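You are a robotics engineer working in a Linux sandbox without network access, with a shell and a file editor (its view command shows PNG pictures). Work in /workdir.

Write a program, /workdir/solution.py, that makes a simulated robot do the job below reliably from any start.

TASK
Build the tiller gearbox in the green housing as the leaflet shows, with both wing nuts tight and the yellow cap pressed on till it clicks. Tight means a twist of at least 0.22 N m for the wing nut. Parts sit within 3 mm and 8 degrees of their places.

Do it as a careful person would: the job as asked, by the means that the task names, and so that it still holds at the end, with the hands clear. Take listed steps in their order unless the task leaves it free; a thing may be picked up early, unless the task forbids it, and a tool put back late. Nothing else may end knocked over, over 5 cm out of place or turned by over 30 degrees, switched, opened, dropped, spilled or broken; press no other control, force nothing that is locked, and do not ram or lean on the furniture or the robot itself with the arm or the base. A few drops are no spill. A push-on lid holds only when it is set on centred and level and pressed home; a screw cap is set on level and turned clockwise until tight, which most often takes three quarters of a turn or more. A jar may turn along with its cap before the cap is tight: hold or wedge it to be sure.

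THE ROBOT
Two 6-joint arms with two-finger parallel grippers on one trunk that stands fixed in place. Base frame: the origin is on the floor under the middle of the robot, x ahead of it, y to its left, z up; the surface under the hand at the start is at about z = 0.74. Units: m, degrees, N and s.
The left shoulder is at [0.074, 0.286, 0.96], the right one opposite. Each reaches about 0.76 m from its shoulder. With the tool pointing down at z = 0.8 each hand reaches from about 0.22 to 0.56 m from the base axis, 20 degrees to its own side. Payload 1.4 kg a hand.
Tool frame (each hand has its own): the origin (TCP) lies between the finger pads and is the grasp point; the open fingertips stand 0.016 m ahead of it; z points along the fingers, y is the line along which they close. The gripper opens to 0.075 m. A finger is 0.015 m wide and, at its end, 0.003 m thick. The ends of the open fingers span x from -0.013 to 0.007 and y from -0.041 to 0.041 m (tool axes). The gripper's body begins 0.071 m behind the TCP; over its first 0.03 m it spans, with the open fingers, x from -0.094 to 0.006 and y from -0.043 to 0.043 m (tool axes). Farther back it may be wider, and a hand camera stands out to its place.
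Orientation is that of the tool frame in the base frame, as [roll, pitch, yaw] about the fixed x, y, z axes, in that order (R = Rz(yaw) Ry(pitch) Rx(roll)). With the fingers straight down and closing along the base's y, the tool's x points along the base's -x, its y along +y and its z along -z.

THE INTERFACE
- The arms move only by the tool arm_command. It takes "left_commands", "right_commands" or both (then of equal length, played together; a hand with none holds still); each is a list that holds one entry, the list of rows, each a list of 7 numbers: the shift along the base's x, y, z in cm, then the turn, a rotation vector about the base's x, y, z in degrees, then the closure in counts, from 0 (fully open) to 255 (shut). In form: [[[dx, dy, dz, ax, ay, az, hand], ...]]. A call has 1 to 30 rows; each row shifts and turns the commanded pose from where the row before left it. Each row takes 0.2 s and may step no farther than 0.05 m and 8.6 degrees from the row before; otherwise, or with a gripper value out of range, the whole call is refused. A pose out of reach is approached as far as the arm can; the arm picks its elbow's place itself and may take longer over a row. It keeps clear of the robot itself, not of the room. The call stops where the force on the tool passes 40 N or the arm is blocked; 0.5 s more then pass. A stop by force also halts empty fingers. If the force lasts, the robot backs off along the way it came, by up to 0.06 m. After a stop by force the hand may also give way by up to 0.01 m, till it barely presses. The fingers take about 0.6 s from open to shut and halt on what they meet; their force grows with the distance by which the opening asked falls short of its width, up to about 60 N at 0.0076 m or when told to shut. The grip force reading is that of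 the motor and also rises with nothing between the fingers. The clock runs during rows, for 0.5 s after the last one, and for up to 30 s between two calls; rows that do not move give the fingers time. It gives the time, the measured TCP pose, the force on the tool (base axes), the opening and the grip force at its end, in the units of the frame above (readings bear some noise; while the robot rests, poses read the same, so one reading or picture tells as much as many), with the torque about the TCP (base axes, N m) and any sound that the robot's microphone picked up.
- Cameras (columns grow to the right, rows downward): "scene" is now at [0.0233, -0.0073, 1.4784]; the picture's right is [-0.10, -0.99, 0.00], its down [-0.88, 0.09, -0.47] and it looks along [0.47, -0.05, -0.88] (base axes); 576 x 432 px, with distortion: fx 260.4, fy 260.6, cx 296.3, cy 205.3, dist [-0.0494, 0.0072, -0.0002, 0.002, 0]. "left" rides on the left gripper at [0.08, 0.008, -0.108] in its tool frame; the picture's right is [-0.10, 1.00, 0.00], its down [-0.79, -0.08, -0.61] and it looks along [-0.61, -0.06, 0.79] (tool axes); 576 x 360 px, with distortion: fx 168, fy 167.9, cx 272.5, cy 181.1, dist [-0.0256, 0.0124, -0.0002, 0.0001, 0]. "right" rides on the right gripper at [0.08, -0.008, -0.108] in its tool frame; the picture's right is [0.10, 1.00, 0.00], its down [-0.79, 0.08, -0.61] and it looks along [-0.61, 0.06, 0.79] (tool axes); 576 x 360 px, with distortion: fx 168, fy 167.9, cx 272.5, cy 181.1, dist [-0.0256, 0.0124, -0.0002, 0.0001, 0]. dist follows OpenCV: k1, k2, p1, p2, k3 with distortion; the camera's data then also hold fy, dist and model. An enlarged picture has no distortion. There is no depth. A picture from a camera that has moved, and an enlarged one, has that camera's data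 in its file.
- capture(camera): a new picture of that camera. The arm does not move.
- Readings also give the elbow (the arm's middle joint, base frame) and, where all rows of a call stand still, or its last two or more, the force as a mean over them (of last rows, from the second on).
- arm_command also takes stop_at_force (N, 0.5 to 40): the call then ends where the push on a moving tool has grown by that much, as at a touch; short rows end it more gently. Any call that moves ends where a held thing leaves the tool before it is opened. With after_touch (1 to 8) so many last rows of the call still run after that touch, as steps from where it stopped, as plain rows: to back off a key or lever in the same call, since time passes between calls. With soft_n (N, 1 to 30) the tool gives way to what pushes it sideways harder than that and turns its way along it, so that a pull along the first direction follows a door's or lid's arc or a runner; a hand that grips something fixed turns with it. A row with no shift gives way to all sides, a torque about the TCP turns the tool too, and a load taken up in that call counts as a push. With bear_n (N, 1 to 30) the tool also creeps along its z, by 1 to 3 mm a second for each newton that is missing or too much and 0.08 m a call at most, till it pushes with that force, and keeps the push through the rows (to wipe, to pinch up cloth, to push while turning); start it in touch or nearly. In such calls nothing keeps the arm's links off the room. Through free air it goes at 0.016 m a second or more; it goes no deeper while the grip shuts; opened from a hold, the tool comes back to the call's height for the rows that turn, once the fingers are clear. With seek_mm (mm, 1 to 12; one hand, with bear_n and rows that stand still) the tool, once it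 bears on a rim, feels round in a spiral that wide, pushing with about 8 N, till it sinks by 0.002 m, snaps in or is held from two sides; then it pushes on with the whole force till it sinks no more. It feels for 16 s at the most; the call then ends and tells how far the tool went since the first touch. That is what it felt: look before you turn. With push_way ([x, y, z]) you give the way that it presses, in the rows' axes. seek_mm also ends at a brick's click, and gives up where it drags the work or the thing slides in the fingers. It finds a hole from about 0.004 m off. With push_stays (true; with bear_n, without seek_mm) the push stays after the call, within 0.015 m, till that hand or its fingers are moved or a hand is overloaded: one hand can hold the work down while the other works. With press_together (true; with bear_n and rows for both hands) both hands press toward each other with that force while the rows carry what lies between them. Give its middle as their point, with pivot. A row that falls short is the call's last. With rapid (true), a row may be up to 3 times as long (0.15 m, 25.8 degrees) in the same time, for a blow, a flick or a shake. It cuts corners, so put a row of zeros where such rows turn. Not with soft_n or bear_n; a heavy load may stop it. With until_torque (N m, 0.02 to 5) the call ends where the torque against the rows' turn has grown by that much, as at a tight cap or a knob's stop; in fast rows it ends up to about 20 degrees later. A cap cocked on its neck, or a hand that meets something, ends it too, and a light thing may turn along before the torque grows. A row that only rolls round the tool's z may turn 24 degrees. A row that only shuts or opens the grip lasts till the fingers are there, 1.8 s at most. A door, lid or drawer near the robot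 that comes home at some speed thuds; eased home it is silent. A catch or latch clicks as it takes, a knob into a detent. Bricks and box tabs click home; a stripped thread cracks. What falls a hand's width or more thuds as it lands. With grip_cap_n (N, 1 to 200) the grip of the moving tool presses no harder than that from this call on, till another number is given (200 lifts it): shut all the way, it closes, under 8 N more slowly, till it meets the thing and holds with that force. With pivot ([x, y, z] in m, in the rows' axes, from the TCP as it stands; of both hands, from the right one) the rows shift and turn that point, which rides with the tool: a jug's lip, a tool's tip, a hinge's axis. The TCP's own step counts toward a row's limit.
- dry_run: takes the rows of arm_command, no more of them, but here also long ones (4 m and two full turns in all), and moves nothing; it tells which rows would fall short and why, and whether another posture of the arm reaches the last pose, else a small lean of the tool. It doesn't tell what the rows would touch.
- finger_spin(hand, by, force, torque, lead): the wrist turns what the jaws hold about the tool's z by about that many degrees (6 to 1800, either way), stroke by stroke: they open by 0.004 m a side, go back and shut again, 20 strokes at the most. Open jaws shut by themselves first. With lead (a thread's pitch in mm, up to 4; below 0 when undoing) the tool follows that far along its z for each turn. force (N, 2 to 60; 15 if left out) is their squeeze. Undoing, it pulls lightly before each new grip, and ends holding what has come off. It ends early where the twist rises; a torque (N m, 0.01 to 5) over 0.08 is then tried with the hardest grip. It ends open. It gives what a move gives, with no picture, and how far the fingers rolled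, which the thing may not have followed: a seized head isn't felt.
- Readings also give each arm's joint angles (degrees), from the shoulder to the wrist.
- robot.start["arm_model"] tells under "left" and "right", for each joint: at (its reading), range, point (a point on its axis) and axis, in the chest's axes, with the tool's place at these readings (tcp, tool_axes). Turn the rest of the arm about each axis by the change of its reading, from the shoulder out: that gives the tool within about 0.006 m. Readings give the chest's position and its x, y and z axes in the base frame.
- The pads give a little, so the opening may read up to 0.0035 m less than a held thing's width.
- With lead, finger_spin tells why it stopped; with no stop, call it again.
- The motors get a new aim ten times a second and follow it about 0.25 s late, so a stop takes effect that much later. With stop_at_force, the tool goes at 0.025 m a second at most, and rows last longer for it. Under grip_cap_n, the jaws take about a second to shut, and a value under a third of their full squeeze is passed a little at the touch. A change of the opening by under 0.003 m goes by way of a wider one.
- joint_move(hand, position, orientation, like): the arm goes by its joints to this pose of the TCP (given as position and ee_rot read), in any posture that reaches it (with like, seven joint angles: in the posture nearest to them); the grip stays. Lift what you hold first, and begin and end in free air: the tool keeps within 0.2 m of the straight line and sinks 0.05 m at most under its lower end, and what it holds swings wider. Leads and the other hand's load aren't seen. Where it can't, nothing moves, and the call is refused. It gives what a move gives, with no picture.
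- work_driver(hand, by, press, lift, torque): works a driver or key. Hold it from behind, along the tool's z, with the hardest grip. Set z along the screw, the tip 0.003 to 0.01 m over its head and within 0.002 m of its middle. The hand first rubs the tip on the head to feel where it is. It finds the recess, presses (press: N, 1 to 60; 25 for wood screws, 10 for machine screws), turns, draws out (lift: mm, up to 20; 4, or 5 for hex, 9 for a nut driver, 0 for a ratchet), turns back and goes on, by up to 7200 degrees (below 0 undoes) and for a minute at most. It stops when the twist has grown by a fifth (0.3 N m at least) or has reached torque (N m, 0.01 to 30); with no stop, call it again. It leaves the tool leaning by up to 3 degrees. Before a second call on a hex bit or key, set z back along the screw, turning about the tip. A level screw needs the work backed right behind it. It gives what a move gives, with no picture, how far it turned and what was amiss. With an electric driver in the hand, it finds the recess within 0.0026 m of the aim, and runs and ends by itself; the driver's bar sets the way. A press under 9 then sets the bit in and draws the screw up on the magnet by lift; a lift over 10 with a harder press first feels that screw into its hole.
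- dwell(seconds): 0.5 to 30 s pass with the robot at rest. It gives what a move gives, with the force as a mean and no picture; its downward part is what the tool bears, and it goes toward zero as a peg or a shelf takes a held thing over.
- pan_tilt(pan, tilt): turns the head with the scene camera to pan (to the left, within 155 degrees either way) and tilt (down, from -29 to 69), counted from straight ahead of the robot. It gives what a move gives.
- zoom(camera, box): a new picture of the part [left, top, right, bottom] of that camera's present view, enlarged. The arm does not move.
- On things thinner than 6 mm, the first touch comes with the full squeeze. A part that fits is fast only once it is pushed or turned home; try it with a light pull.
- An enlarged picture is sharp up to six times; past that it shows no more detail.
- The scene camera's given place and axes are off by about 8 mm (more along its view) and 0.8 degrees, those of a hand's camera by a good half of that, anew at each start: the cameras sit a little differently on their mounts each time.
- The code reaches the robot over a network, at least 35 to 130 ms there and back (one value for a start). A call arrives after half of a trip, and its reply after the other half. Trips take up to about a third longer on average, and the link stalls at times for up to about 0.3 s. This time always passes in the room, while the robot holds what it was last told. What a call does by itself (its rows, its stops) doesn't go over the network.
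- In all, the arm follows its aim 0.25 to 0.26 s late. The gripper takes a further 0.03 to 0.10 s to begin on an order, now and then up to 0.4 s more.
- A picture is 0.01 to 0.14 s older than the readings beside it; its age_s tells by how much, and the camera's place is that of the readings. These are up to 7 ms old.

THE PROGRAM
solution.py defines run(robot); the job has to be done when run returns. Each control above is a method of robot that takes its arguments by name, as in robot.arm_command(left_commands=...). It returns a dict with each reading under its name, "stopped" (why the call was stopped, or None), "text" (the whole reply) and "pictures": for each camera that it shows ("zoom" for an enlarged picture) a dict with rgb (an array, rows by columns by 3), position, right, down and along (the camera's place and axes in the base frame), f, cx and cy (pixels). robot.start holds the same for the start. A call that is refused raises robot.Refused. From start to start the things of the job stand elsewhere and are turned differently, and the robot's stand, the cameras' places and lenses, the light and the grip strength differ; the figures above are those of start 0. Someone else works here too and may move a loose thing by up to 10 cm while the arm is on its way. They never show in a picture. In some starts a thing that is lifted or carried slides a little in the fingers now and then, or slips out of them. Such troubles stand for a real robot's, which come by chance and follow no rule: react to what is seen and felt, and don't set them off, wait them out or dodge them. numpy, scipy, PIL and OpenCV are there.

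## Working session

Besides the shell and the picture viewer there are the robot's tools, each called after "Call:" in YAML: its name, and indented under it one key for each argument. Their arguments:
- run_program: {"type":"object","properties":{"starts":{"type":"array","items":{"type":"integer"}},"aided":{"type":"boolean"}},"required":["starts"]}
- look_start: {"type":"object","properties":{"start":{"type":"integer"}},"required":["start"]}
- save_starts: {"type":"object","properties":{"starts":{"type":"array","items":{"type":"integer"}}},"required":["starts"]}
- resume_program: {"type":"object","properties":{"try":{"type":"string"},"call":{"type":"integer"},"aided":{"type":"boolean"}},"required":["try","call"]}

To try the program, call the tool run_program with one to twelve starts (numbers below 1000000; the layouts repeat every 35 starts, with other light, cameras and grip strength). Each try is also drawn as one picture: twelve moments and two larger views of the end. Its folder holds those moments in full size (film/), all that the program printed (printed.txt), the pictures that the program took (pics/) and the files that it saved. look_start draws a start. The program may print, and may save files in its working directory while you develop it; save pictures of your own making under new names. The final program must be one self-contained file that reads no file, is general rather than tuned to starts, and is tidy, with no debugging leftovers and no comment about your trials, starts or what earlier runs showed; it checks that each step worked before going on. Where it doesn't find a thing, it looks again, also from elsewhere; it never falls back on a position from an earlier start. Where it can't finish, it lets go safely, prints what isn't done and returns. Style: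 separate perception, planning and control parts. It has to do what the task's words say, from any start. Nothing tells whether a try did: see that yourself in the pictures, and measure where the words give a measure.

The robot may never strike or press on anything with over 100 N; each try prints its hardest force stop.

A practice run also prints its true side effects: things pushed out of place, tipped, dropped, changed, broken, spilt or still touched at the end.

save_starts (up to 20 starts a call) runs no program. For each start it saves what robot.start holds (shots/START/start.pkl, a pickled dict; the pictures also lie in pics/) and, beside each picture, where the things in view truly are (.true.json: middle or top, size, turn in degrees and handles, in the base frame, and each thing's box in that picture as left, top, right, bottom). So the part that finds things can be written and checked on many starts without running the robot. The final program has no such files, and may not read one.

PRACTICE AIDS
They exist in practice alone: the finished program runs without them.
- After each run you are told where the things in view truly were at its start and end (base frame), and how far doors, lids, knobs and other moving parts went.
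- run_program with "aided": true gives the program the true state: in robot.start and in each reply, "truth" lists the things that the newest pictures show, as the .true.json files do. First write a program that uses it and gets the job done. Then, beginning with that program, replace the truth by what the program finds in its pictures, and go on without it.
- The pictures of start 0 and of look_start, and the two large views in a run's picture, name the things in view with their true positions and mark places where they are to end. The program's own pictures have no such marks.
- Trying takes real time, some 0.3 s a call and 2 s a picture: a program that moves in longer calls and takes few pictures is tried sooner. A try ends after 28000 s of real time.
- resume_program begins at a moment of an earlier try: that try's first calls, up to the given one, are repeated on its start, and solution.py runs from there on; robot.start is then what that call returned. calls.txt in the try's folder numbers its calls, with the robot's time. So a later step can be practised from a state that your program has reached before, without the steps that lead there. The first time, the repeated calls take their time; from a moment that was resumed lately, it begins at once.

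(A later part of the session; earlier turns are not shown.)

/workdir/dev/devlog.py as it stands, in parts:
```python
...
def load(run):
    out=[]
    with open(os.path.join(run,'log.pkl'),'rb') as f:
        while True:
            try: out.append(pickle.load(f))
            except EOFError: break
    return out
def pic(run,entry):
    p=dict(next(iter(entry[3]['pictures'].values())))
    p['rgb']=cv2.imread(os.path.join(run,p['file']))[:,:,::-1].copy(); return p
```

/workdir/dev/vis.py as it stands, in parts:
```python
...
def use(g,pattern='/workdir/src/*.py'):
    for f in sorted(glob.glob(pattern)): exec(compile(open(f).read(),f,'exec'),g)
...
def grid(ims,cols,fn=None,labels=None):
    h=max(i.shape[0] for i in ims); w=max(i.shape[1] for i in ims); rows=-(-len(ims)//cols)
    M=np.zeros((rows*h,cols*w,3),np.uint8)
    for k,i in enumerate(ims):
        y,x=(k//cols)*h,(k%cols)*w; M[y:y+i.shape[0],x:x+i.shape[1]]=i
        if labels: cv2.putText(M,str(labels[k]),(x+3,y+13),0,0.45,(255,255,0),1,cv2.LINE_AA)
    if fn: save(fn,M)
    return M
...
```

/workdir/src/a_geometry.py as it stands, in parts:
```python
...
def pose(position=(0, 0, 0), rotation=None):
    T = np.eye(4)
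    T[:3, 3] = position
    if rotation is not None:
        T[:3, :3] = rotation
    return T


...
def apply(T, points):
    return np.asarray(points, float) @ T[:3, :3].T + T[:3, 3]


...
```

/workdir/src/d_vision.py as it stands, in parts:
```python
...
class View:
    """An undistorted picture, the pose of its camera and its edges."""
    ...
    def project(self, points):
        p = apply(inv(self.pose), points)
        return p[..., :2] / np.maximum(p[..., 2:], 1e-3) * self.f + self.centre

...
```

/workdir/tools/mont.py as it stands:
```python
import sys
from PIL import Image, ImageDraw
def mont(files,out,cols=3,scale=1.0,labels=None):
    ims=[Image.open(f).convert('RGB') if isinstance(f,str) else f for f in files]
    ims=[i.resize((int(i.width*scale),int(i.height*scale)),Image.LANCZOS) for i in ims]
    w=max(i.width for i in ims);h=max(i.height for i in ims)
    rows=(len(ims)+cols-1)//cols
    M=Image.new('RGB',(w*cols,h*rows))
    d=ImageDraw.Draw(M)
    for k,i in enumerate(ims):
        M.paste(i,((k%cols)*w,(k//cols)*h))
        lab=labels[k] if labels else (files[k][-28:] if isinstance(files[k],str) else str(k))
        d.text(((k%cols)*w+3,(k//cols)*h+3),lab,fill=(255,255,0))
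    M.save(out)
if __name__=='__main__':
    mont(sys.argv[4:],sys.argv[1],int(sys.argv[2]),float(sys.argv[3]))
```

```bash
cd /workdir; cat src/d_vision.py src/f_kinematics.py dev/devlog.py dev/vis.py dev/simple.py
```

```text
# ======================================================================================
# Perception: fitting shapes to pictures
# ======================================================================================

class View:
    """An undistorted picture, the pose of its camera and its edges."""

    BINS = 8

    def __init__(self, picture, camera_pose=None):
        self.rgb = np.ascontiguousarray(picture["rgb"], np.uint8)
        self.f, self.centre = picture["f"], np.array([picture["cx"], picture["cy"]])
        self.size = np.array(self.rgb.shape[1::-1])
        self.pose = stated_pose(picture) if camera_pose is None else camera_pose
        self.smooth = cv2.GaussianBlur(self.rgb.astype(np.float32), (0, 0), 0.9)
        tone = np.sqrt(self.smooth * (110 / max(np.median(self.smooth), 50)) + 12) * 22
        self.gx = cv2.Sobel(tone, cv2.CV_32F, 1, 0, scale=1 / 8)
        self.gy = cv2.Sobel(tone, cv2.CV_32F, 0, 1, scale=1 / 8)
        self.blockers = []
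        self._maps = {}

    @property
    def eye(self):
        return self.pose[:3, 3]

    def project(self, points):
        p = apply(inv(self.pose), points)
        return p[..., :2] / np.maximum(p[..., 2:], 1e-3) * self.f + self.centre

    def rays(self, pixels):
        d = (np.asarray(pixels, float) - self.centre) / self.f
        return np.concatenate([d, np.ones(d.shape[:-1] + (1,))], -1) @ self.pose[:3, :3].T

    def on_level(self, pixels, z):
        rays = self.rays(pixels)
        return self.eye + rays * ((z - self.eye[2]) / rays[..., 2:])

    def inside(self, pixels, margin=3):
        return np.all((pixels > margin) & (pixels < self.size - 1 - margin), axis=-1)

    def scale_at(self, point):
        """Pixels per metre."""
        return self.f / max(apply(inv(self.pose), point)[2], 0.02)

    def sees(self, points, but=None):
        """Which points lie in the picture and behind none of the known things."""
        seen = self.inside(self.project(points)) & (apply(inv(self.pose), points)[:, 2] > 0.02)
        for shape, T in self.blockers:
            if T is not but and seen.any():
                back = inv(T)
                seen[seen] = ~shape.hides(apply(back, points[seen]), apply(back, self.eye))
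        return seen

    def edges_of(self, shape, T, but=None):
        """Visible edge points of a posed shape, their pixels and their normals in the picture."""
        points, tangents = shape.edges(apply(inv(T), self.eye))
        points, tangents = apply(T, points), tangents @ T[:3, :3].T
        seen = self.sees(points, but)
        points, tangents = points[seen], tangents[seen]
        pixels = self.project(points)
        along = self.project(points + tangents * 0.1 * MM) - pixels
        along /= np.maximum(np.linalg.norm(along, axis=1, keepdims=True), 1e-9)
        return points, pixels, np.c_[-along[:, 1], along[:, 0]]

    def colours(self, pixels):
        p = np.asarray(pixels, np.float32).reshape(-1, 1, 2)
        return cv2.remap(self.smooth, p, None, cv2.INTER_LINEAR, borderMode=cv2.BORDER_REPLICATE)[:, 0]

    def edge_candidates(self, pixels, normals, span, keep=4):
        """Offsets along each normal at which an edge runs the right way, and how clear each one is."""
        offsets = np.arange(-span - 1, span + 2)
        tangents = np.c_[normals[:, 1], -normals[:, 0]]
        line = pixels[:, None] + offsets[None, :, None] * normals[:, None]
        gx = gy = 0
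        for side in (-1.5, 0, 1.5):
            where = (line + side * tangents[:, None]).astype(np.float32)
            gx = gx + cv2.remap(self.gx, where, None, cv2.INTER_LINEAR) / 3
            gy = gy + cv2.remap(self.gy, where, None, cv2.INTER_LINEAR) / 3
        nx, ny = normals[:, 0, None, None], normals[:, 1, None, None]
        across = np.linalg.norm(gx * nx + gy * ny, axis=2)
        along = np.linalg.norm(gx * ny - gy * nx, axis=2)
        before, here, after = across[:, :-2], across[:, 1:-1], across[:, 2:]
        peak = (here >= before) & (here > after)
        strength = np.where(peak, np.maximum(here - 1.5 * along[:, 1:-1], 0), 0)
        place = offsets[1:-1] + np.clip(0.5 * (after - before) / np.maximum(2 * here - before - after, 1e-6), -1, 1)
        best = np.argsort(-strength, axis=1)[:, :keep]
        return np.take_along_axis(place, best, 1), clearness(np.take_along_axis(strength, best, 1))

    def direction_maps(self, shrink):
        """For each edge direction, how clearly such an edge passes near each pixel of the shrunk picture."""
        if shrink not in self._maps:
            if 0 not in self._maps:
                xx, xy, yy = (self.gx ** 2).sum(2), (self.gx * self.gy).sum(2), (self.gy ** 2).sum(2)
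                strength = np.sqrt(np.hypot(xx - yy, 2 * xy))
                ridge = np.maximum(strength - 0.75 * cv2.GaussianBlur(strength, (0, 0), 2.5), 0)
                self._maps[0] = clearness(2.5 * ridge), 0.5 * np.arctan2(2 * xy, xx - yy)
            clear, direction = self._maps[0]
            maps = []
            for k in range(self.BINS):
                agree = np.clip(2 * np.cos(2 * (direction - k * np.pi / self.BINS)) - 0.85, 0, 1)
                spread = cv2.dilate((clear * agree).astype(np.float32), np.ones((2 * (shrink // 2) + 1,) * 2))
                maps.append(cv2.GaussianBlur(spread, (0, 0), 0.55 * shrink)[::shrink, ::shrink])
            maps = np.array(maps)
            self._maps[shrink] = maps - np.array([cv2.blur(m, (11, 11)) for m in maps]) * 0.7
        return self._maps[shrink]

    def shift_scores(self, pixels, normals, span, shrink):
        """How well edge points match at each shift of up to span pixels, in steps of shrink."""
        maps, n = self.direction_maps(shrink), int(np.ceil(span / shrink))
        bins = np.round(np.arctan2(normals[:, 1], normals[:, 0]) / np.pi * self.BINS).astype(int) % self.BINS
        height, width = maps.shape[1:]
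        scores = np.zeros((2 * n + 1, 2 * n + 1), np.float32)
        for (u, v), k in zip(np.round(pixels / shrink).astype(int).tolist(), bins.tolist()):
            u0, u1, v0, v1 = max(u - n, 0), min(u + n + 1, width), max(v - n, 0), min(v + n + 1, height)
            if u0 < u1 and v0 < v1:
                scores[v0 - v + n:v1 - v + n, u0 - u + n:u1 - u + n] += maps[k, v0:v1, u0:u1]
        return scores / max(len(pixels), 12)


def stated_pose(picture):
    u, _, vt = np.linalg.svd(np.c_[picture["right"], picture["down"], picture["along"]])
    return pose(picture["position"], u @ vt)


def clearness(strength):
    """Edge strength squashed to 0..1, with grain and wood pattern near 0."""
    excess = np.maximum(strength - 1.2, 0)
    return excess / (excess + 2.5)


class Fit:
    """A pose found in pictures, the share of the expected edges that were there, and its uncertainty."""

    def __init__(self, T, score=0.0, count=0, spread=np.full(6, np.inf)):
        self.T, self.score, self.count, self.spread = T, score, count, spread


def freedom(shift_mm, turn_degrees):
    """Expected error of a guessed pose: three shifts and three turns about the frame's axes."""
    return np.r_[np.broadcast_to(shift_mm, 3) * MM, np.radians(np.broadcast_to(turn_degrees, 3))]


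def refine(views, shape, T, sigma, spans=(6, 3, 2), guess=None, but=None):
    """Move a posed shape until its edges lie on edges of the pictures; sigma ties it to the guess."""
    guess = T if guess is None else guess
    tie = np.diag(1 / sigma ** 2)
    score, count, information = 0.0, 0, tie
    for span in spans:
        middle = apply(T, shape.middle)
        rows, places, clears = [], [], []
        for view in views:
            points, pixels, normals = view.edges_of(shape, T, but)
            if len(points):
                place, clear = view.edge_candidates(pixels, normals, span)
                p = apply(inv(view.pose), points)
                slope = np.c_[normals, -(normals * p[:, :2]).sum(1) / p[:, 2]] * view.f / p[:, 2:]
                slope = slope @ view.pose[:3, :3].T
                rows.append(np.c_[slope, np.cross(points - middle, slope)])
                places.append(place)
                clears.append(clear)
        if sum(map(len, rows)) < 10:
            return Fit(T)
        J, place, clear = np.vstack(rows), np.vstack(places), np.vstack(clears)
        off = np.r_[middle - apply(guess, shape.middle), rotvec(T[:3, :3] @ guess[:3, :3].T)]
        step, index = np.zeros(6), np.arange(len(J))
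        for width in np.geomspace(span * 0.7, max(span * 0.3, 0.8), 6):
            miss = place - (J @ step)[:, None]
            weights = clear / (1 + (miss / width) ** 2) ** 2
            best = weights.argmax(1)
            weight = weights[index, best] * 0.5 / width ** 2
            information = J.T @ (J * weight[:, None]) + tie
            step = np.linalg.solve(information, J.T @ (weight * place[index, best]) - tie @ off)
        miss = place - (J @ step)[:, None]
        score, count = float(np.mean(np.max(clear * np.exp(-(miss / 1.3) ** 2), axis=1))), len(J)
        T = shifted(turned_about(T, middle, rot(step[3:])), step[:3])
    return Fit(T, score, count, np.sqrt(np.diag(np.linalg.inv(information))))


def shift_guesses(view, shape, T, within, keep=3, normal=None, most=250):
    """The best placements of a shape shifted by up to `within` in a plane, square to the view if none is given."""
    points, pixels, normals = view.edges_of(shape, T)
    if len(points) < 10:
        return []
    middle = points.mean(0)
    scale = view.scale_at(middle)
    shrink = int(np.clip(round(scale * 0.7 * MM), 1, 4))
    thin = max(1, len(points) // most)
    scores = view.shift_scores(pixels[::thin], normals[::thin], within * scale, shrink)
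    peaks = np.argwhere(scores == ndimage.maximum_filter(scores, 5))
    peaks = peaks[np.argsort(-scores[tuple(peaks.T)])[:keep]]
    normal = unit(middle - view.eye) if normal is None else normal
    guesses = []
    for v, u in peaks:
        ray = view.rays(view.project(middle) + (np.array([u, v]) - len(scores) // 2) * shrink)
        target = view.eye + ray * ((middle - view.eye) @ normal) / (ray @ normal)
        guesses.append((float(scores[v, u]), shifted(T, target - middle)))
    return guesses


def locate(view, shape, guesses, within, sigma, keep=3, normal=None):
    """Search a picture for a shape round some guessed poses and return the best fit."""
    found = [g for T in guesses for g in shift_guesses(view, shape, T, within, keep, normal)]
    fits = [refine([view], shape, T, sigma) for _, T in sorted(found, key=lambda g: -g[0])[:keep]]
    return max(fits, key=lambda fit: fit.score * min(fit.count, 40), default=Fit(guesses[0]))


# ======================================================================================
# Planning: the arm's joints
# ======================================================================================

class Kinematics:
    """Forward and inverse kinematics of one arm, from the model that the robot gives."""

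    JOINTS = [0, 1, 3, 4, 5, 6]

    def __init__(self, model, chest):
        self.at = np.radians(model["at"])[self.JOINTS]
        self.range = np.radians(model["range"])[self.JOINTS]
        self.points = np.array(model["point"])[self.JOINTS] + chest
        self.axes = np.array([unit(model["axis"][k]) for k in self.JOINTS])
        u, _, vt = np.linalg.svd(np.array(model["tool_axes"]).T)
        self.tool = pose(np.array(model["tcp"]) + chest, u @ vt)
        self.base = self.points[0]

    def forward(self, q):
        """The tool's pose, and a point on each joint's axis with that axis."""
        R, p = np.eye(3), np.zeros(3)
        points, axes = np.empty((6, 3)), np.empty((6, 3))
        for k in range(6):
            points[k], axes[k] = R @ self.points[k] + p, R @ self.axes[k]
            R = R @ rot(self.axes[k] * (q[k] - self.at[k]))
            p = points[k] - R @ self.points[k]
        return pose(p, R) @ self.tool, points, axes

    def jacobian(self, q):
        T, points, axes = self.forward(q)
        return T, np.vstack([np.cross(axes, T[:3, 3] - points).T, axes.T])
"""Logging proxy for development runs."""
import pickle, os, time, cv2, numpy as np
class Logged:
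    def __init__(s, robot):
        s._r=robot; s.Refused=robot.Refused; s.start=robot.start; s.n=0
        os.makedirs('my',exist_ok=True); s.f=open('log.pkl','wb'); s._save('start',{},robot.start)
    def _save(s,name,kw,r,dt=0):
        q=dict(r); q['pictures']={}
        for c,p in r.get('pictures',{}).items():
            fn=f'my/{s.n:04d}_{kw.get("camera",c)}.png'
            cv2.imwrite(fn,np.ascontiguousarray(p['rgb'][:,:,::-1]),[cv2.IMWRITE_PNG_COMPRESSION,1])
            q['pictures'][c]={**{k:v for k,v in p.items() if k!='rgb'},'file':fn}
        pickle.dump((s.n,name,kw,q,dt),s.f); s.f.flush()
    def __getattr__(s,name):
        fn=getattr(s._r,name)
        def call(**kw):
            t=time.time(); r=fn(**kw); s.n+=1; s._save(name,kw,r,time.time()-t); return r
        return call
def load(run):
    out=[]
    with open(os.path.join(run,'log.pkl'),'rb') as f:
        while True:
            try: out.append(pickle.load(f))
            except EOFError: break
    return out
def pic(run,entry):
    p=dict(next(iter(entry[3]['pictures'].values())))
    p['rgb']=cv2.imread(os.path.join(run,p['file']))[:,:,::-1].copy(); return p
import sys,glob,numpy as np,cv2,json
sys.path.insert(0,'/workdir/dev'); sys.path.insert(0,'/workdir/tools')
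from devlog import load,pic
np.set_printoptions(precision=3,suppress=True,linewidth=200)
def source(pattern='/workdir/src/*.py'):
    return ''.join(open(f).read() for f in sorted(glob.glob(pattern)))
def use(g,pattern='/workdir/src/*.py'):
    for f in sorted(glob.glob(pattern)): exec(compile(open(f).read(),f,'exec'),g)
def rectify(p,z,x0,x1,y0,y1,res):
    """top view: rows = -x, cols = -y"""
    X,Y=np.meshgrid(np.arange(x1,x0,-res),np.arange(y1,y0,-res),indexing='ij')
    d=np.dstack([X,Y,np.full_like(X,z)])-p['position']
    w=d@p['along']; u=d@p['right']/w*p['f']+p['cx']; v=d@p['down']/w*p['f']+p['cy']
    return cv2.remap(p['rgb'],u.astype('f'),v.astype('f'),cv2.INTER_CUBIC)
def save(fn,rgb): cv2.imwrite(fn,np.ascontiguousarray(rgb[:,:,::-1]))
def grid(ims,cols,fn=None,labels=None):
    h=max(i.shape[0] for i in ims); w=max(i.shape[1] for i in ims); rows=-(-len(ims)//cols)
    M=np.zeros((rows*h,cols*w,3),np.uint8)
    for k,i in enumerate(ims):
        y,x=(k//cols)*h,(k%cols)*w; M[y:y+i.shape[0],x:x+i.shape[1]]=i
        if labels: cv2.putText(M,str(labels[k]),(x+3,y+13),0,0.45,(255,255,0),1,cv2.LINE_AA)
    if fn: save(fn,M)
    return M
def overlay(view,items,scale=1,crop=None):
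    im=cv2.resize(view.rgb,None,fx=scale,fy=scale,interpolation=cv2.INTER_CUBIC) if scale!=1 else view.rgb.copy()
    cols=[(255,0,255),(0,255,255),(255,0,0),(0,255,0),(0,0,255),(255,255,0)]
    allp=[]
    for k,(shape,T) in enumerate(items):
        _,px,_=view.edges_of(shape,T,T); allp.append(px)
        for u,v in px: cv2.circle(im,(int(((u+.5)*scale-.5)*16),int(((v+.5)*scale-.5)*16)),10,cols[k%6],-1,cv2.LINE_AA,4)
    if crop is not None and len(allp[0]):
        c=((allp[0].min(0)+allp[0].max(0))/2*scale).astype(int); w,h=crop
        x=int(np.clip(c[0]-w//2,0,max(im.shape[1]-w,0))); y=int(np.clip(c[1]-h//2,0,max(im.shape[0]-h,0))); im=im[y:y+h,x:x+w]
    return im
import numpy as np
from scipy.spatial.transform import Rotation as Rot
np.set_printoptions(precision=2,suppress=True,linewidth=200)
def R(r,h): return Rot.from_euler('xyz',r[h+'_ee_rot'],degrees=True)
def tool(yaw,tilt,side=0): return Rot.from_euler('z',yaw,degrees=True)*Rot.from_euler('y',-tilt,degrees=True)*Rot.from_euler('x',side,degrees=True)*Rot.from_matrix(np.diag([-1,1,-1.]))
def go(robot,r,h,p,Rt,g=0):
    d=(np.array(p)-r[h+'_position'])*100; a=np.degrees((Rt*R(r,h).inv()).as_rotvec())
    n=int(max(np.linalg.norm(d)/3,np.linalg.norm(a)/6))+1
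    q=robot.arm_command(**{h+'_commands':[[list(d/n)+list(a/n)+[g]]*n]})
    e=np.linalg.norm(np.array(q[h+'_position'])-p)
    if e>0.008 or q['stopped']: print('go',h,p,q['stopped'],e,q[h+'_joint angles'],q['text'].split('\n')[-1])
    return q
def zoom_at(robot,cam,P,rad,r=None,h=None,last=None):
    p=last
    if h:
        Rm=R(r,h).as_matrix(); s=robot.start; R0=R(s,h).as_matrix(); p0=s['pictures'][h]
        p=dict(p0); p['position']=r[h+'_position']+Rm@R0.T@(p0['position']-s[h+'_position'])
        for k in ('right','down','along'): p[k]=Rm@R0.T@p0[k]
    d=np.array(P)-p['position']; z=d@p['along']
    c=np.array([d@p['right'],d@p['down']])/z*p['f']+[p['cx'],p['cy']]
    w=max(48,p['f']*rad/z); hh=w*(0.75 if cam=='scene' else 0.625)
    H=432 if cam=='scene' else 360
    c=np.clip(c,[w,hh],[576-w,H-hh])
    return robot.zoom(camera=cam,box=[float(c[0]-w),float(c[1]-hh),float(c[0]+w),float(c[1]+hh)])
```

View /workdir/start0/pics/000_scene.png

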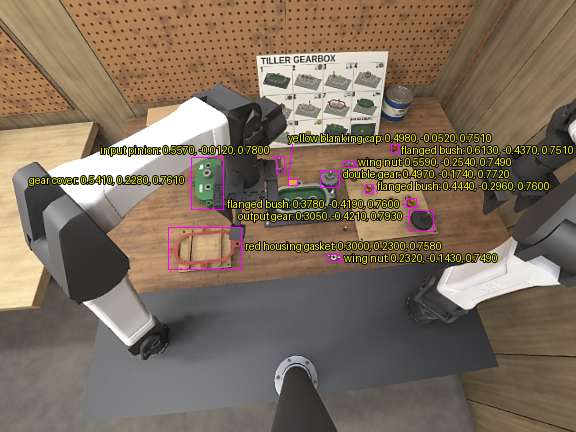

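```bash
cd /workdir; cat solution.py; ls runs/006_start0 runs/006_start0/my | tail -40; cat shots/0/pics/000_scene.true.json | head -c 5000
```

```text
import numpy as np, time, sys
sys.path.insert(0,'/workdir/dev')
from devlog import Logged
from simple import *
import vis
vis.use(globals())
def run(robot):
    robot=Logged(robot); out=open('out.txt','w')
    def P(*a): print(*a,file=out,flush=True)
    r=go(robot,robot.start,'left',[0.2,0.5,1.0],tool(0,0))
    r=go(robot,r,'right',[0.2,-0.5,1.0],tool(0,0))
    robot.pan_tilt(pan=0,tilt=62)
    sc=robot.capture(camera='scene')['pictures']['scene']
    v=View(zoom_at(robot,'scene',[0.43,-0.03,0.77],0.25,last=sc)['pictures']['zoom'])
    f=locate(v,HOUSING,[pose((0.43,-0.03,0.74),turn(UP,-90))],0.15,freedom(10,2),normal=UP)
    P('housing',f.score,f.T[:3,3]); T=f.T; H=T[:3,3]*[1,1,0]+[0,0,0.77]
    h='right'; Rt=tool(30,10)
    def look(tag,r):
        v=View(zoom_at(robot,h,H,0.15,r,h)['pictures']['zoom'])
        f=locate(v,HOUSING,[turned_about(state[0],apply(T,HOUSING.middle),turn(UP,a)) for a in state[1]],state[2],freedom(20,8),keep=2)
        f=refine([v],HOUSING,f.T,freedom(20,8),spans=(10,6,3,2))
        state[:]=[f.T,[0],0.015]
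        tcp=np.array(r[h+'_position'])
        P(tag,round(f.score,2),'read-target',(tcp-p0)*1000,'true-read',(apply(T@inv(f.T),tcp)-tcp)*1000,np.degrees(rotvec(T[:3,:3]@f.T[:3,:3].T)),r[h+'_ft_force'],r['stopped'])
    def step(d,n=1,g=0,**kw): return robot.arm_command(right_commands=[[list(np.array(d)/10/n)+[0,0,0,g]]*n],**kw)
    state=[T,(-4,-2,0,2,4),0.04]
    p0=H+[0,0,0.1]
    r=go(robot,r,h,p0,Rt); look('first',r); r=robot.dwell(seconds=1); look('dwell',r)
    for d in ((-40,0,0),(0,40,0),(0,-40,0),(0,0,40),(0,0,-20)):
        step(d,1); r=step(-np.array(d),1); look(f'from{d}',r); r=robot.dwell(seconds=1); look('  dwell',r)
    rng=np.random.default_rng(1); base=p0.copy()
    for k in range(3):
        p0=base+rng.uniform(-.004,.004,3)
        for gain in (1,0.7,0.7,0.7,0.7):
            r=step((p0-r[h+'_position'])*1000*gain); P('   servo',(np.array(r[h+'_position'])-p0)*1000)
        look('servo',r)
    # press on the rim with shut fingers
    p0=apply(T,[-0.02,-0.0445,0.0443+0.016+0.02]); E=T@inv(state[0]); p0=apply(inv(E),p0)
    r=go(robot,r,h,p0,Rt,255); r=step((0,0,0),3,255); look('above',r)
    r=step((0,0,-30),15,255,stop_at_force=3); look('touch',r); P(r['text'].split('\n')[-1])
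    for k in range(4): r=step((0,0,-4),2,255); look('press',r)
    r=step((0,0,40),4,255); look('up',r)
    for h,y in (('right',-0.45),('left',0.45)):
        r=go(robot,r,h,[0.3,y*0.6,0.95],tool(0,0),255)
        r=go(robot,r,h,[0.33,y,0.92],tool(0,0),255)
        for g in (0,120,220):
            r=robot.arm_command(**{h+'_commands':[[[0,0,0,0,0,0,g]]]}); P(h,r[h+'_gripper_width'])
            robot.zoom(camera=h,box=[180,140,364,255])
my
out.txt
pics
printed.txt
solution.py

runs/006_start0/my:
0000_left.png
0000_right.png
0000_scene.png
0004_scene.png
0005_scene.png
0007_right.png
0009_right.png
0012_right.png
0014_right.png
0017_right.png
0019_right.png
0022_right.png
0024_right.png
0027_right.png
0029_right.png
0032_right.png
0034_right.png
0040_right.png
0046_right.png
0052_right.png
0055_right.png
0057_right.png
0059_right.png
0061_right.png
0063_right.png
0065_right.png
0067_right.png
0071_right.png
0073_right.png
0075_right.png
0079_left.png
0081_left.png
0083_left.png
{"time_s": 0.0, "things": [{"name": "flanged bush", "centre": [0.613, -0.437, 0.751], "size": [0.026, 0.025, 0.022], "yaw": -56.0, "tilt": 0, "foot_top_z": [0.74, 0.761], "box": [391, 144, 398, 152]}, {"name": "flanged bush", "centre": [0.378, -0.419, 0.76], "size": [0.026, 0.025, 0.022], "yaw": -111.0, "tilt": 0, "foot_top_z": [0.749, 0.77], "box": [406, 198, 416, 207]}, {"name": "flanged bush", "centre": [0.444, -0.296, 0.76], "size": [0.026, 0.025, 0.022], "yaw": -59.0, "tilt": 0, "foot_top_z": [0.749, 0.77], "box": [365, 184, 373, 193]}, {"name": "input pinion", "centre": [0.557, -0.012, 0.78], "size": [0.027, 0.027, 0.081], "yaw": -153.0, "tilt": 0, "foot_top_z": [0.74, 0.821], "box": [276, 156, 284, 173]}, {"name": "double gear", "centre": [0.497, -0.174, 0.772], "size": [0.063, 0.063, 0.065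], "yaw": 179.0, "tilt": 0, "foot_top_z": [0.74, 0.805], "box": [320, 170, 339, 187]}, {"name": "output gear", "centre": [0.305, -0.421, 0.793], "size": [0.067, 0.067, 0.089], "yaw": 76.0, "tilt": 0, "foot_top_z": [0.749, 0.838], "box": [409, 210, 433, 231]}, {"name": "dowel pin", "centre": [0.317, -0.194, 0.752], "size": [0.01, 0.01, 0.024], "yaw": 98.0, "tilt": 0, "foot_top_z": [0.74, 0.764]}, {"name": "dowel pin", "centre": [0.339, -0.307, 0.761], "size": [0.01, 0.01, 0.024], "yaw": -165.0, "tilt": 0, "foot_top_z": [0.749, 0.773]}, {"name": "red housing gasket", "centre": [0.3, 0.23, 0.758], "size": [0.209, 0.127, 0.001], "yaw": -90.0, "tilt": 0, "foot_top_z": [0.757, 0.758], "box": [168, 227, 241, 269]}, {"name": "gear cover", "centre": [0.541, 0.228, 0.761], "size": [0.211, 0.127, 0.043], "yaw": -177.0, "tilt": 0, "foot_top_z": [0.74, 0.783], "box": [191, 157, 223, 209]}, {"name": "wing nut", "centre": [0.232, -0.143, 0.749], "size": [0.038, 0.016, 0.019], "yaw": 73.0, "tilt": 0, "foot_top_z": [0.74, 0.759], "box": [327, 254, 340, 261]}, {"name": "wing nut", "centre": [0.559, -0.254, 0.749], "size": [0.038, 0.016, 0.019], "yaw": -111.0, "tilt": 0, "foot_top_z": [0.74, 0.759], "box": [343, 161, 354, 167]}, {"name": "yellow blanking cap", "centre": [0.498, -0.052, 0.751], "size": [0.034, 0.034, 0.011], "yaw": -104.0, "tilt": 20, "foot_top_z": [0.738, 0.763], "box": [288, 179, 297, 185]}]}
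```

```bash
cd /workdir; rm -f view/*.png; python3 tools/mont.py view/f.png 3 0.9 runs/006_start0/my/0071_right.png runs/006_start0/my/0073_right.png runs/006_start0/my/0075_right.png runs/006_start0/my/0079_left.png runs/006_start0/my/0081_left.png runs/006_start0/my/0083_left.png runs/006_start0/my/0055_right.png runs/006_start0/my/0007_right.png start0/pics/000_right.png; cat runs/006_start0/out.txt | tail -32
```

```text
   servo [ 2.31  -0.058  5.947]
   servo [0.61  0.042 2.747]
   servo [-0.09   0.042  1.347]
   servo [0.21  0.242 0.947]
   servo [0.21  0.242 0.847]
servo 0.83 read-target [0.21  0.242 0.847] true-read [-0.393  1.069 -8.559] [ 2.763 -0.211 -1.483] [-0.2, -0.1, 0.0] None
   servo [-1.185  1.851 -1.887]
   servo [-0.585  0.851 -1.387]
   servo [ 0.115 -0.649 -1.787]
   servo [ 0.215 -0.249 -0.387]
   servo [-0.785  0.951 -0.387]
servo 0.82 read-target [-0.785  0.951 -0.387] true-read [-0.67   1.419 -8.721] [ 2.726 -0.203 -1.404] [-2.0, -1.0, -0.7] None
   servo [ 0.583 -1.128 -1.397]
   servo [-0.417 -1.728 -0.997]
   servo [ 0.883 -0.728  1.803]
   servo [0.583 0.372 2.303]
   servo [-0.017 -0.328  0.803]
servo 0.82 read-target [-0.017 -0.328  0.803] true-read [-0.523  1.347 -8.619] [ 2.69  -0.171 -1.457] [3.2, 0.1, 1.9] None
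above 0.71 read-target [-0.102 -0.516 -2.726] true-read [-0.484  1.316 -8.978] [ 2.715 -0.265 -1.561] [1.2, 0.6, -1.3] None
touch 0.67 read-target [ -0.102   0.784 -17.626] true-read [-0.479  1.721 -8.913] [ 2.72  -0.227 -1.519] [0.9, 0.4, 0.5] stopped in row 12 (right hand): the force on the tool changed by as much as was asked; the commanded pose now lies on the row's line, as far along as the tool got
stopped in row 12 (right hand): the force on the tool changed by as much as was asked; the commanded pose now lies on the row's line, as far along as the tool got
press 0.67 read-target [ -0.102   1.284 -18.726] true-read [-0.667  1.654 -8.52 ] [ 2.752 -0.232 -1.492] [0.2, 0.2, 0.7] None
press 0.67 read-target [ -0.402   1.784 -19.426] true-read [-0.221  1.274 -8.158] [ 2.777 -0.277 -1.547] [-2.0, -1.7, 4.1] None
press 0.67 read-target [  0.298   1.284 -19.626] true-read [-0.763  1.851 -8.211] [ 2.771 -0.254 -1.46 ] [-0.3, -1.0, 5.4] None
press 0.67 read-target [ -0.002   1.584 -20.126] true-read [-1.095  2.277 -7.911] [ 2.775 -0.297 -1.405] [-1.6, 0.4, 8.9] None
up 0.72 read-target [-1.202 -0.016  3.274] true-read [-0.761  1.676 -9.126] [ 2.733 -0.269 -1.476] [1.0, 0.5, -0.2] None
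right 0.075
right 0.0401
right 0.0103
left 0.0751
left 0.0398
left 0.0102
```

View /workdir/view/f.png

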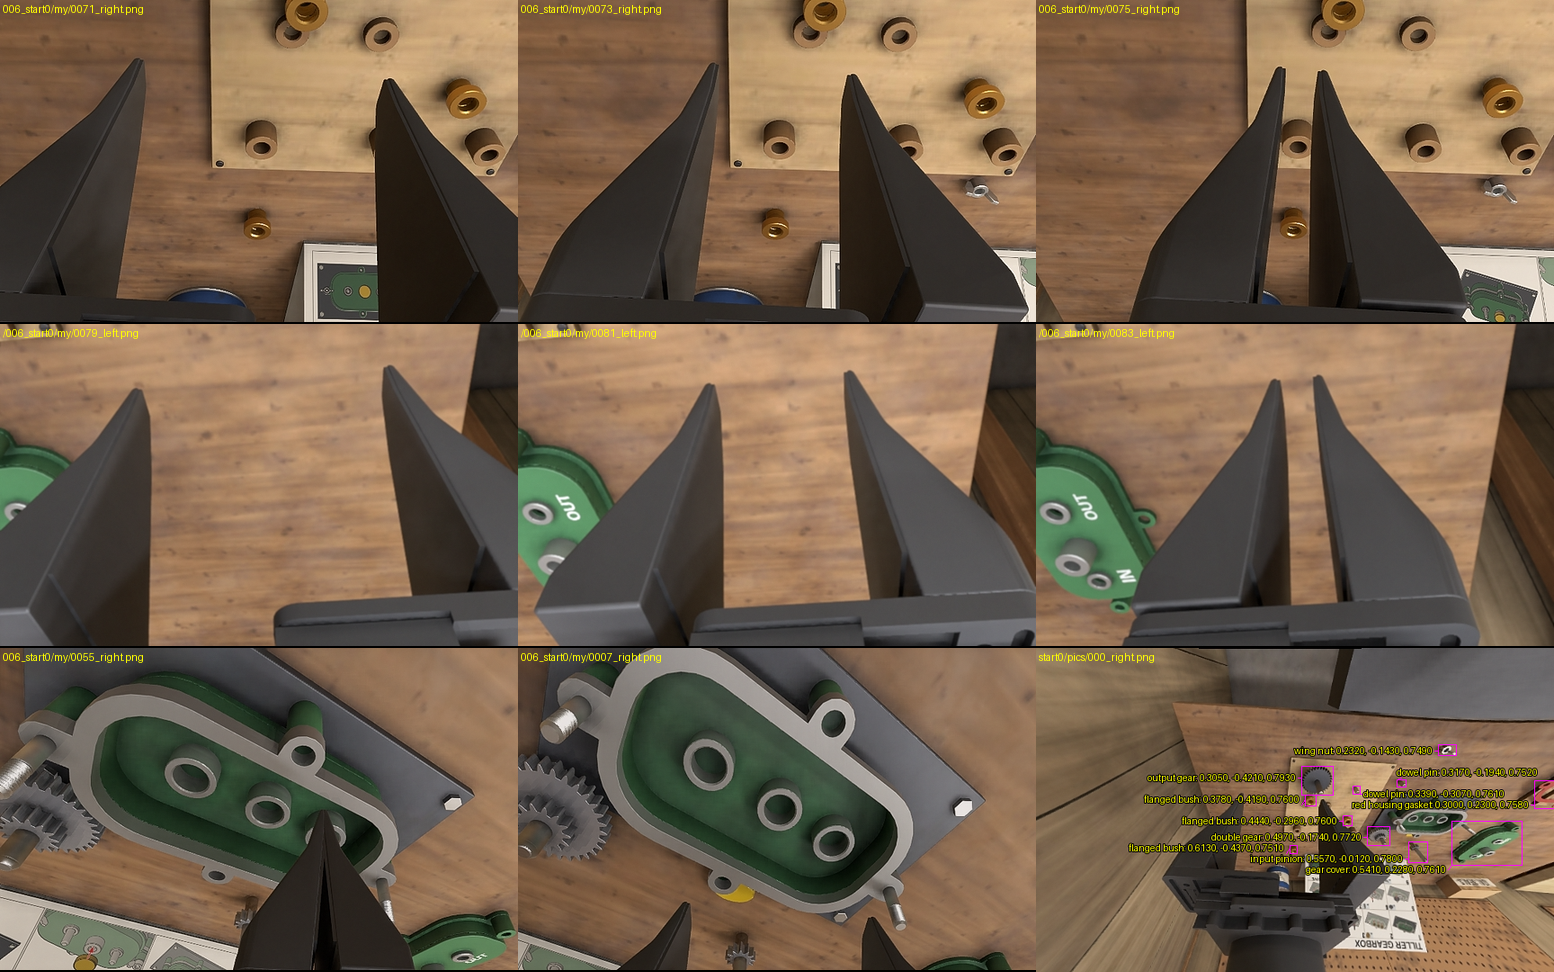

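```bash
cd /workdir; cat runs/004_start0/solution.py | head -70; ls runs/004_start0 runs/004_start0/pics | head -80 | tr '\n' ' '
```

```text
import numpy as np, time, sys
sys.path.insert(0,'/workdir/dev')
from devlog import Logged
from scipy.spatial.transform import Rotation as Rot
np.set_printoptions(precision=2,suppress=True,linewidth=200)
def R(r,h): return Rot.from_euler('xyz',r[h+'_ee_rot'],degrees=True)
def tool(yaw,tilt): return Rot.from_euler('z',yaw,degrees=True)*Rot.from_euler('y',-tilt,degrees=True)*Rot.from_matrix(np.diag([-1,1,-1.]))
def go(robot,r,h,p,Rt,g=0):
    d=(np.array(p)-r[h+'_position'])*100; a=np.degrees((Rt*R(r,h).inv()).as_rotvec())
    n=int(max(np.linalg.norm(d)/3,np.linalg.norm(a)/6))+1
    q=robot.arm_command(**{h+'_commands':[[list(d/n)+list(a/n)+[g]]*n]})
    print('go',h,q['stopped'],(np.array(q[h+'_position'])-p)*1000,np.degrees((R(q,h)*Rt.inv()).as_rotvec()),q[h+'_joint angles'],q[h+'_ft_force'],q['t'])
    return q
def run(robot):
    robot=Logged(robot)
    r=go(robot,robot.start,'left',[0.2,0.5,1.0],tool(0,0))
    r=go(robot,r,'right',[0.38,-0.07,0.88],tool(30,0))
    print(r['text'])
    robot.capture(camera='right')
    q=robot.zoom(camera='right',box=[200,130,392,250]); print(q['pictures']['zoom']['rgb'].shape,q['pictures']['zoom']['f'],q['text'])
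    robot.capture(camera='scene')
    p0=np.array(r['right_position']); c=np.zeros(3)
    for d in [(0,0,0)]*2+[(0.5,0,0)]*8+[(-0.5,0,0)]*8+[(0,0.5,0)]*8+[(0,-0.5,0)]*8+[(0,0,0.5)]*8+[(0,0,-0.5)]*8+[(5,0,0),(-5,0,0),(0,5,0),(0,-5,0),(0,0,5),(0,0,-5)]:
        r=robot.arm_command(right_commands=[[[d[0]/10,d[1]/10,d[2]/10,0,0,0,0]]]); c+=d
        print(c,(np.array(r['right_position'])-p0)*1000,r['right_ee_rot'],r['right_ft_force'],r['t'])
    for g in (100,180,255):
        r=robot.arm_command(right_commands=[[[0,0,0,0,0,0,g]]]); print(g,r['right_gripper_width'],r['right_grip_force'],r['t'])
        robot.capture(camera='right')
        robot.zoom(camera='right',box=[210,140,330,215])
    r=go(robot,r,'right',[0.3,-0.05,1.15],tool(90,90),100)
    robot.capture(camera='scene')
    robot.pan_tilt(pan=-10,tilt=50)
    robot.capture(camera='scene')
    robot.zoom(camera='scene',box=[200,100,480,310])
runs/004_start0: calls.txt film film.png log.pkl my pics printed.txt solution.py  runs/004_start0/pics: 000_left.json 000_left.png 000_right.json 000_right.png 000_scene.json 000_scene.png 004_right.json 004_right.png 005_zoom.json 005_zoom.png 006_scene.json 006_scene.png 072_right.json 072_right.png 073_zoom.json 073_zoom.png 075_right.json 075_right.png 076_zoom.json 076_zoom.png 078_right.json 078_right.png 079_zoom.json 079_zoom.png 082_scene.json 082_scene.png 084_scene.json 084_scene.png 085_zoom.json 085_zoom.png 
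```

```bash
cd /workdir; python3 - <<'E'
import pickle,numpy as np
np.set_printoptions(precision=4,suppress=True,linewidth=200)
for s in (0,7):
    st=pickle.load(open(f'shots/{s}/start.pkl','rb'))
    print(s,st['chest position'],st['chest axes'])
    for h in ('left','right'):
        m=st['arm_model'][h]
        for k in m: print(h,k,np.array(m[k]).tolist())
print(list(st.keys()))
E
cat runs/005_start0/solution.py | sed -n 1,60p
```

```text
0 [-0.0001, 0.0001, 0.96] [[1.0, 0.0004, 0.0], [-0.0004, 1.0, 0.0], [0.0, 0.0, 1.0]]
left at [44.01, 16.83, 0.0, 83.04, 79.69, 90.27, 43.86]
left range [[-148.0, 173.0], [-88.0, 118.0], [0.0, 0.0], [2.0, 175.0], [-88.0, 88.0], [2.0, 178.0], [-118.0, 118.0]]
left point [[0.06, 0.3, -0.0409], [0.0744, 0.2861, 0.0], [0.0744, 0.2861, 0.0], [0.1293, 0.233, 0.2527], [0.3103, 0.0582, 0.2698], [0.3392, 0.0303, 0.1961], [0.3111, 0.0577, 0.1605]]
left axis [[0.0, 0.0, -1.0], [0.6948, 0.7193, 0.0], [0.0, 0.0, 0.0], [0.6948, 0.7193, 0.0], [0.6948, 0.7193, 0.0], [0.7192, -0.6947, 0.0077], [-0.0087, 0.002, 1.0]]
left slides [False, False, False, False, False, False, False]
left tcp [0.2682, 0.0576, 0.0291]
left tool_axes [[-1.0, 0.0026, -0.0087], [0.0026, 1.0, -0.002], [0.0087, -0.002, -1.0]]
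right at [-42.29, 3.41, 0.0, 99.26, 76.51, 90.97, -42.11]
right range [[-148.0, 173.0], [-88.0, 118.0], [0.0, 0.0], [2.0, 175.0], [-88.0, 88.0], [2.0, 178.0], [-118.0, 118.0]]
right point [[0.06, -0.3, -0.0409], [0.0748, -0.3134, 0.0], [0.0748, -0.3134, 0.0], [0.0864, -0.324, 0.2635], [0.273, -0.4937, 0.2684], [0.303, -0.521, 0.1949], [0.2737, -0.4952, 0.1591]]
right axis [[0.0, 0.0, 1.0], [0.6729, 0.7398, 0.0], [0.0, 0.0, 0.0], [0.6729, 0.7398, 0.0], [0.6729, 0.7398, 0.0], [-0.7397, 0.6728, -0.0144], [-0.0008, -0.0223, -0.9998]]
right slides [False, False, False, False, False, False, False]
right tcp [0.2296, -0.498, 0.0282]
right tool_axes [[-1.0, 0.0032, 0.0007], [0.0032, 0.9997, -0.0223], [-0.0008, -0.0223, -0.9998]]
7 [-0.0001, 0.0001, 0.9601] [[1.0, 0.0004, 0.0], [-0.0004, 1.0, 0.0], [0.0, 0.0, 1.0]]
left at [44.0, 16.84, 0.0, 83.23, 81.28, 90.32, 43.69]
left range [[-148.0, 173.0], [-88.0, 118.0], [0.0, 0.0], [2.0, 175.0], [-88.0, 88.0], [2.0, 178.0], [-118.0, 118.0]]
left point [[0.06, 0.3, -0.0409], [0.0744, 0.2861, 0.0], [0.0744, 0.2861, 0.0], [0.1294, 0.233, 0.2527], [0.3105, 0.0581, 0.2689], [0.3376, 0.0319, 0.194], [0.3088, 0.0601, 0.1596]]
left axis [[0.0, 0.0, -1.0], [0.6946, 0.7194, 0.0], [0.0, 0.0, 0.0], [0.6946, 0.7194, 0.0], [0.6946, 0.7194, 0.0], [0.7192, -0.6945, -0.0235], [0.0131, -0.0203, 0.9997]]
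left slides [False, False, False, False, False, False, False]
left tcp [0.263, 0.063, 0.0293]
left tool_axes [[-0.9999, 0.0053, 0.0132], [0.0056, 0.9998, 0.0202], [-0.0131, 0.0203, -0.9997]]
right at [24.83, 5.9, 0.0, 87.25, 86.73, 89.63, 24.7]
right range [[-148.0, 173.0], [-88.0, 118.0], [0.0, 0.0], [2.0, 175.0], [-88.0, 88.0], [2.0, 178.0], [-118.0, 118.0]]
right point [[0.06, -0.3, -0.0409], [0.0781, -0.2916, 0.0], [0.0781, -0.2916, 0.0], [0.1028, -0.2802, 0.2626], [0.3278, -0.1761, 0.309], [0.3638, -0.1595, 0.2351], [0.3279, -0.1758, 0.1997]]
right axis [[0.0, 0.0, 1.0], [-0.4199, 0.9076, 0.0], [0.0, 0.0, 0.0], [-0.4199, 0.9076, 0.0], [-0.4199, 0.9076, 0.0], [-0.9076, -0.4199, -0.002], [-0.0009, 0.0068, -1.0]]
right slides [False, False, False, False, False, False, False]
right tcp [0.2838, -0.175, 0.0688]
right tool_axes [[-1.0, -0.0022, 0.0009], [-0.0022, 1.0, 0.0068], [-0.0009, 0.0068, -1.0]]
['stopped', 'text', 't', 'left_position', 'left_ee_rot', 'left_ft_force', 'left_ft_torque', 'left_gripper_width', 'left_grip_force', 'left_joint angles', 'left_elbow', 'right_position', 'right_ee_rot', 'right_ft_force', 'right_ft_torque', 'right_gripper_width', 'right_grip_force', 'right_joint angles', 'right_elbow', 'chest position', 'chest axes', 'head pan, tilt', 'pictures', 'arm_model']
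import numpy as np, time, sys
sys.path.insert(0,'/workdir/dev')
from devlog import Logged
from simple import *
def run(robot):
    robot=Logged(robot)
    r=go(robot,robot.start,'left',[0.2,0.5,1.0],tool(0,0))
    r=go(robot,r,'right',[0.2,-0.5,1.0],tool(0,0))
    sc=robot.capture(camera='scene')['pictures']['scene']
    things=robot.start['truth']
    H=np.array([0.43,-0.065,0.77])
    zoom_at(robot,'scene',H,0.1,last=sc)
    for t in things: zoom_at(robot,'scene',t['centre'],0.1,last=sc)
    for h,poses in (('right',[(30,0,0,0.10),(30,0,0,0.08),(0,0,0,0.1),(-40,0,0,0.1),(-70,0,0,0.12),(70,0,0,0.1),(110,0,0,0.1),(30,20,0,0.1),(30,35,0,0.13),(0,25,0,0.11),(30,-15,0,0.12),(30,0,20,0.12),(30,0,-20,0.12),(30,0,0,0.18),(30,0,0,0.10)]),
                    ('left',[(-45,15,0,0.1),(-45,30,0,0.12),(0,20,0,0.1),(-90,15,0,0.1),(30,0,0,0.1),(60,0,0,0.1),(-45,20,20,0.12),(-45,20,-20,0.12),(-45,15,0,0.18),(-45,15,0,0.1)])):
        for yaw,tilt,side,dz in poses:
            Rt=tool(yaw,tilt,side)
            p=H+[0,0,dz]+0.0*Rt.apply([1,0,0])
            r=go(robot,r,h,p,Rt)
            zoom_at(robot,h,H,0.15,r,h)
        r=go(robot,r,h,[0.3,0.3 if h=='left' else -0.3,0.95],tool(0,0))
        for t in things:
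            c=np.array(t['centre'])
            if (c[1]>0.1)!=(h=='left'): continue
            b=np.array([0.06,0.3 if h=='left' else -0.3]); d=c[:2]-b; yaw=np.degrees(np.arctan2(d[1],d[0])); rr=np.linalg.norm(d); u=d/rr
            big=t['size'][0]>0.1
            for back,tilt in ((0,0),(0.06,30)):
                q=b+u*max(0.2,min(rr-back,0.44+0.003*tilt))
                r=go(robot,r,h,[q[0],q[1],0.88 if not big else 0.9],tool(yaw,tilt))
                zoom_at(robot,h,c,0.15 if big else max(t['size'])*0.9,r,h)
        r=go(robot,r,h,[0.2,0.5 if h=='left' else -0.5,1.0],tool(0,0))
    # gripper from the side
    h='right'
    r=go(robot,r,h,[0.3,-0.2,1.1],tool(0,45),170)
    r=go(robot,r,h,[0.3,-0.0,1.1],tool(60,90),170)
    sc=robot.pan_tilt(pan=0,tilt=55); sc=robot.capture(camera='scene')['pictures']['scene']
    Rt=tool(70,90)
    for roll in (0,-35,55,90):
        Rr=Rt*Rot.from_euler('z',roll,degrees=True)
        r=go(robot,r,h,[0.3,0.03,1.12],Rr,170)
        zoom_at(robot,'scene',np.array(r[h+'_position'])+Rr.apply([0,0,-0.07]),0.17,last=sc)
        zoom_at(robot,'scene',np.array(r[h+'_position'])+Rr.apply([0,0,-0.01]),0.05,last=sc)
```

```bash
cd /workdir; rm -f view/*.png; ls runs/005_start0/my | tail -8; python3 tools/mont.py view/f.png 4 0.85 $(ls runs/005_start0/my/* | tail -8)
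```

```text
0129_scene.png
0130_scene.png
0132_scene.png
0133_scene.png
0135_scene.png
0136_scene.png
0138_scene.png
0139_scene.png
```

View /workdir/view/f.png

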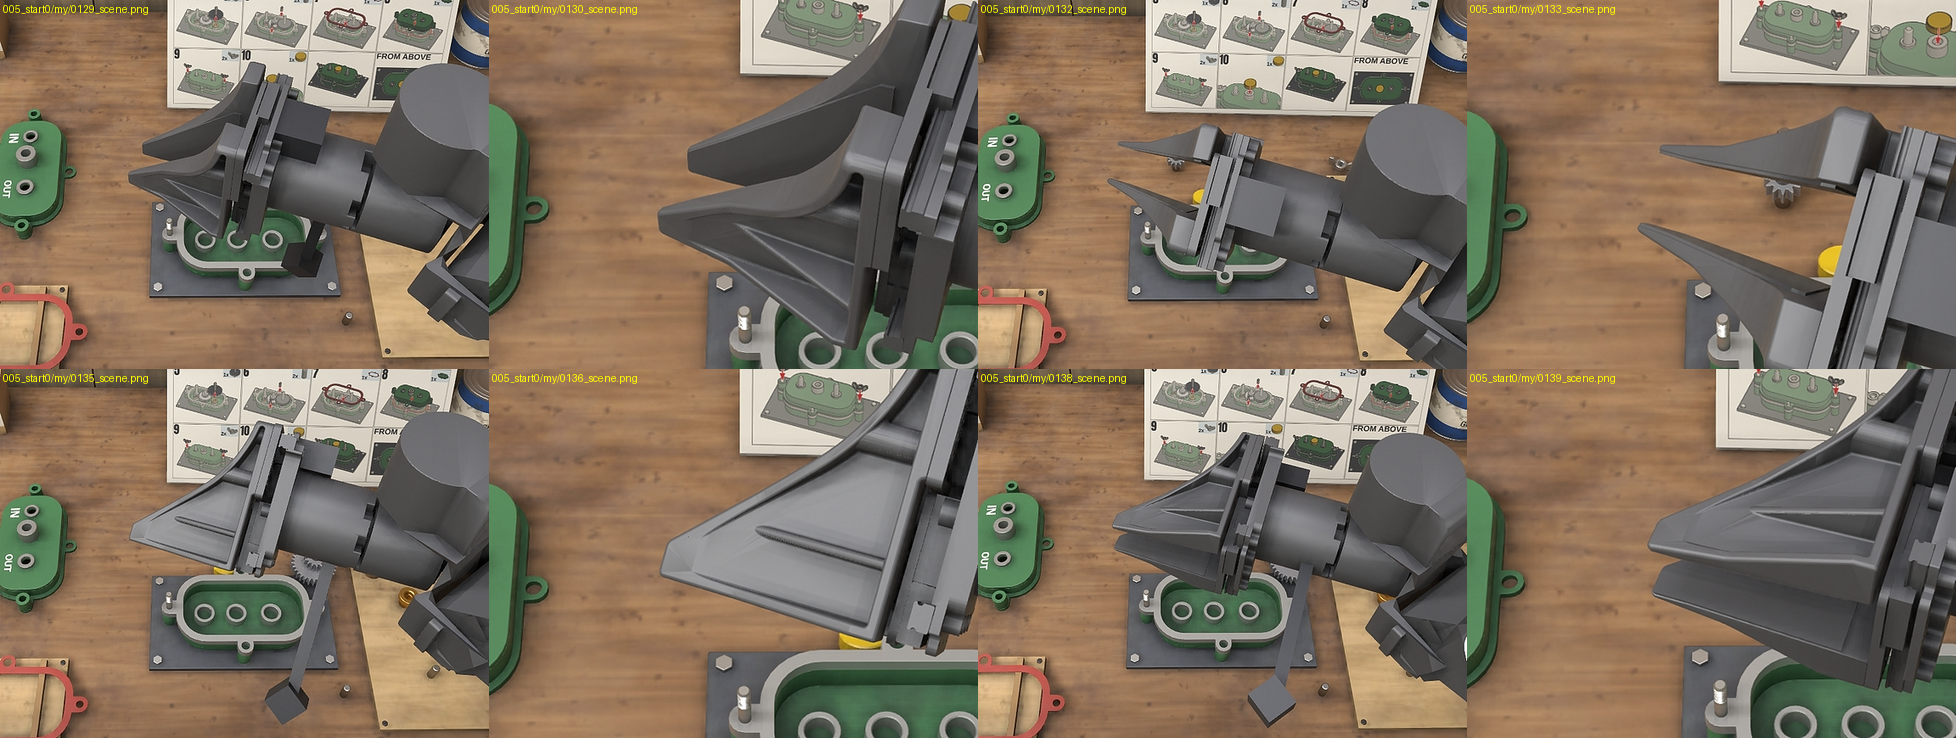

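```bash
cd /workdir; rm -f view/*.png; cat > dev/t1.py <<'E'
from vis import *
use(globals())
run='runs/005_start0'; L=load(run); E={e[0]:e for e in L}
def tool_pose(r,h): return pose(r[h+'_position'],Rotation.from_euler('xyz',r[h+'_ee_rot'],degrees=True).as_matrix())
def plane(n,nr,axis,off,a0,a1,z0,z1,res):
    v=View(pic(run,E[n])); T=tool_pose(E[nr][3],'right'); print(n,apply(inv(T),v.eye),E[nr][3]['right_gripper_width'])
    Z,A=np.meshgrid(np.arange(z1,z0,-res),np.arange(a0,a1,res))
    P=np.zeros(Z.shape+(3,)); P[...,2]=Z; P[...,axis]=A; P[...,1-axis]=off
    px=v.project(apply(T,P*MM)).astype('f'); im=cv2.remap(v.rgb,px,None,cv2.INTER_CUBIC)
    st=10 if res<0.2 else 20
    for a in range(-200,200,st):
        y=int((a-a0)/res); cv2.line(im,(0,y),(2000,y),(0,255,255) if a==0 else (90,160,90),1); cv2.putText(im,str(a),(2,y-2),0,0.4,(255,255,0))
        x=int((z1-a)/res); cv2.line(im,(x,0),(x,2000),(0,255,255) if a==0 else (90,160,90),1); cv2.putText(im,str(a),(x+2,12),0,0.4,(255,255,0))
    return im
grid([plane(136,134,0,-13,-70,20,-75,30,0.15),plane(133,131,1,-5,-45,45,-75,30,0.15),plane(135,134,0,0,-120,120,-250,30,0.4),plane(132,131,1,-44,-120,120,-250,30,0.4)],2,'view/f.png')
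E
python3 dev/t1.py
```

```text
136 [-0.016  0.436 -0.123] 0.0247
133 [-0.44  -0.01  -0.119] 0.0247
135 [-0.016  0.436 -0.123] 0.0247
132 [-0.44  -0.01  -0.119] 0.0247
```

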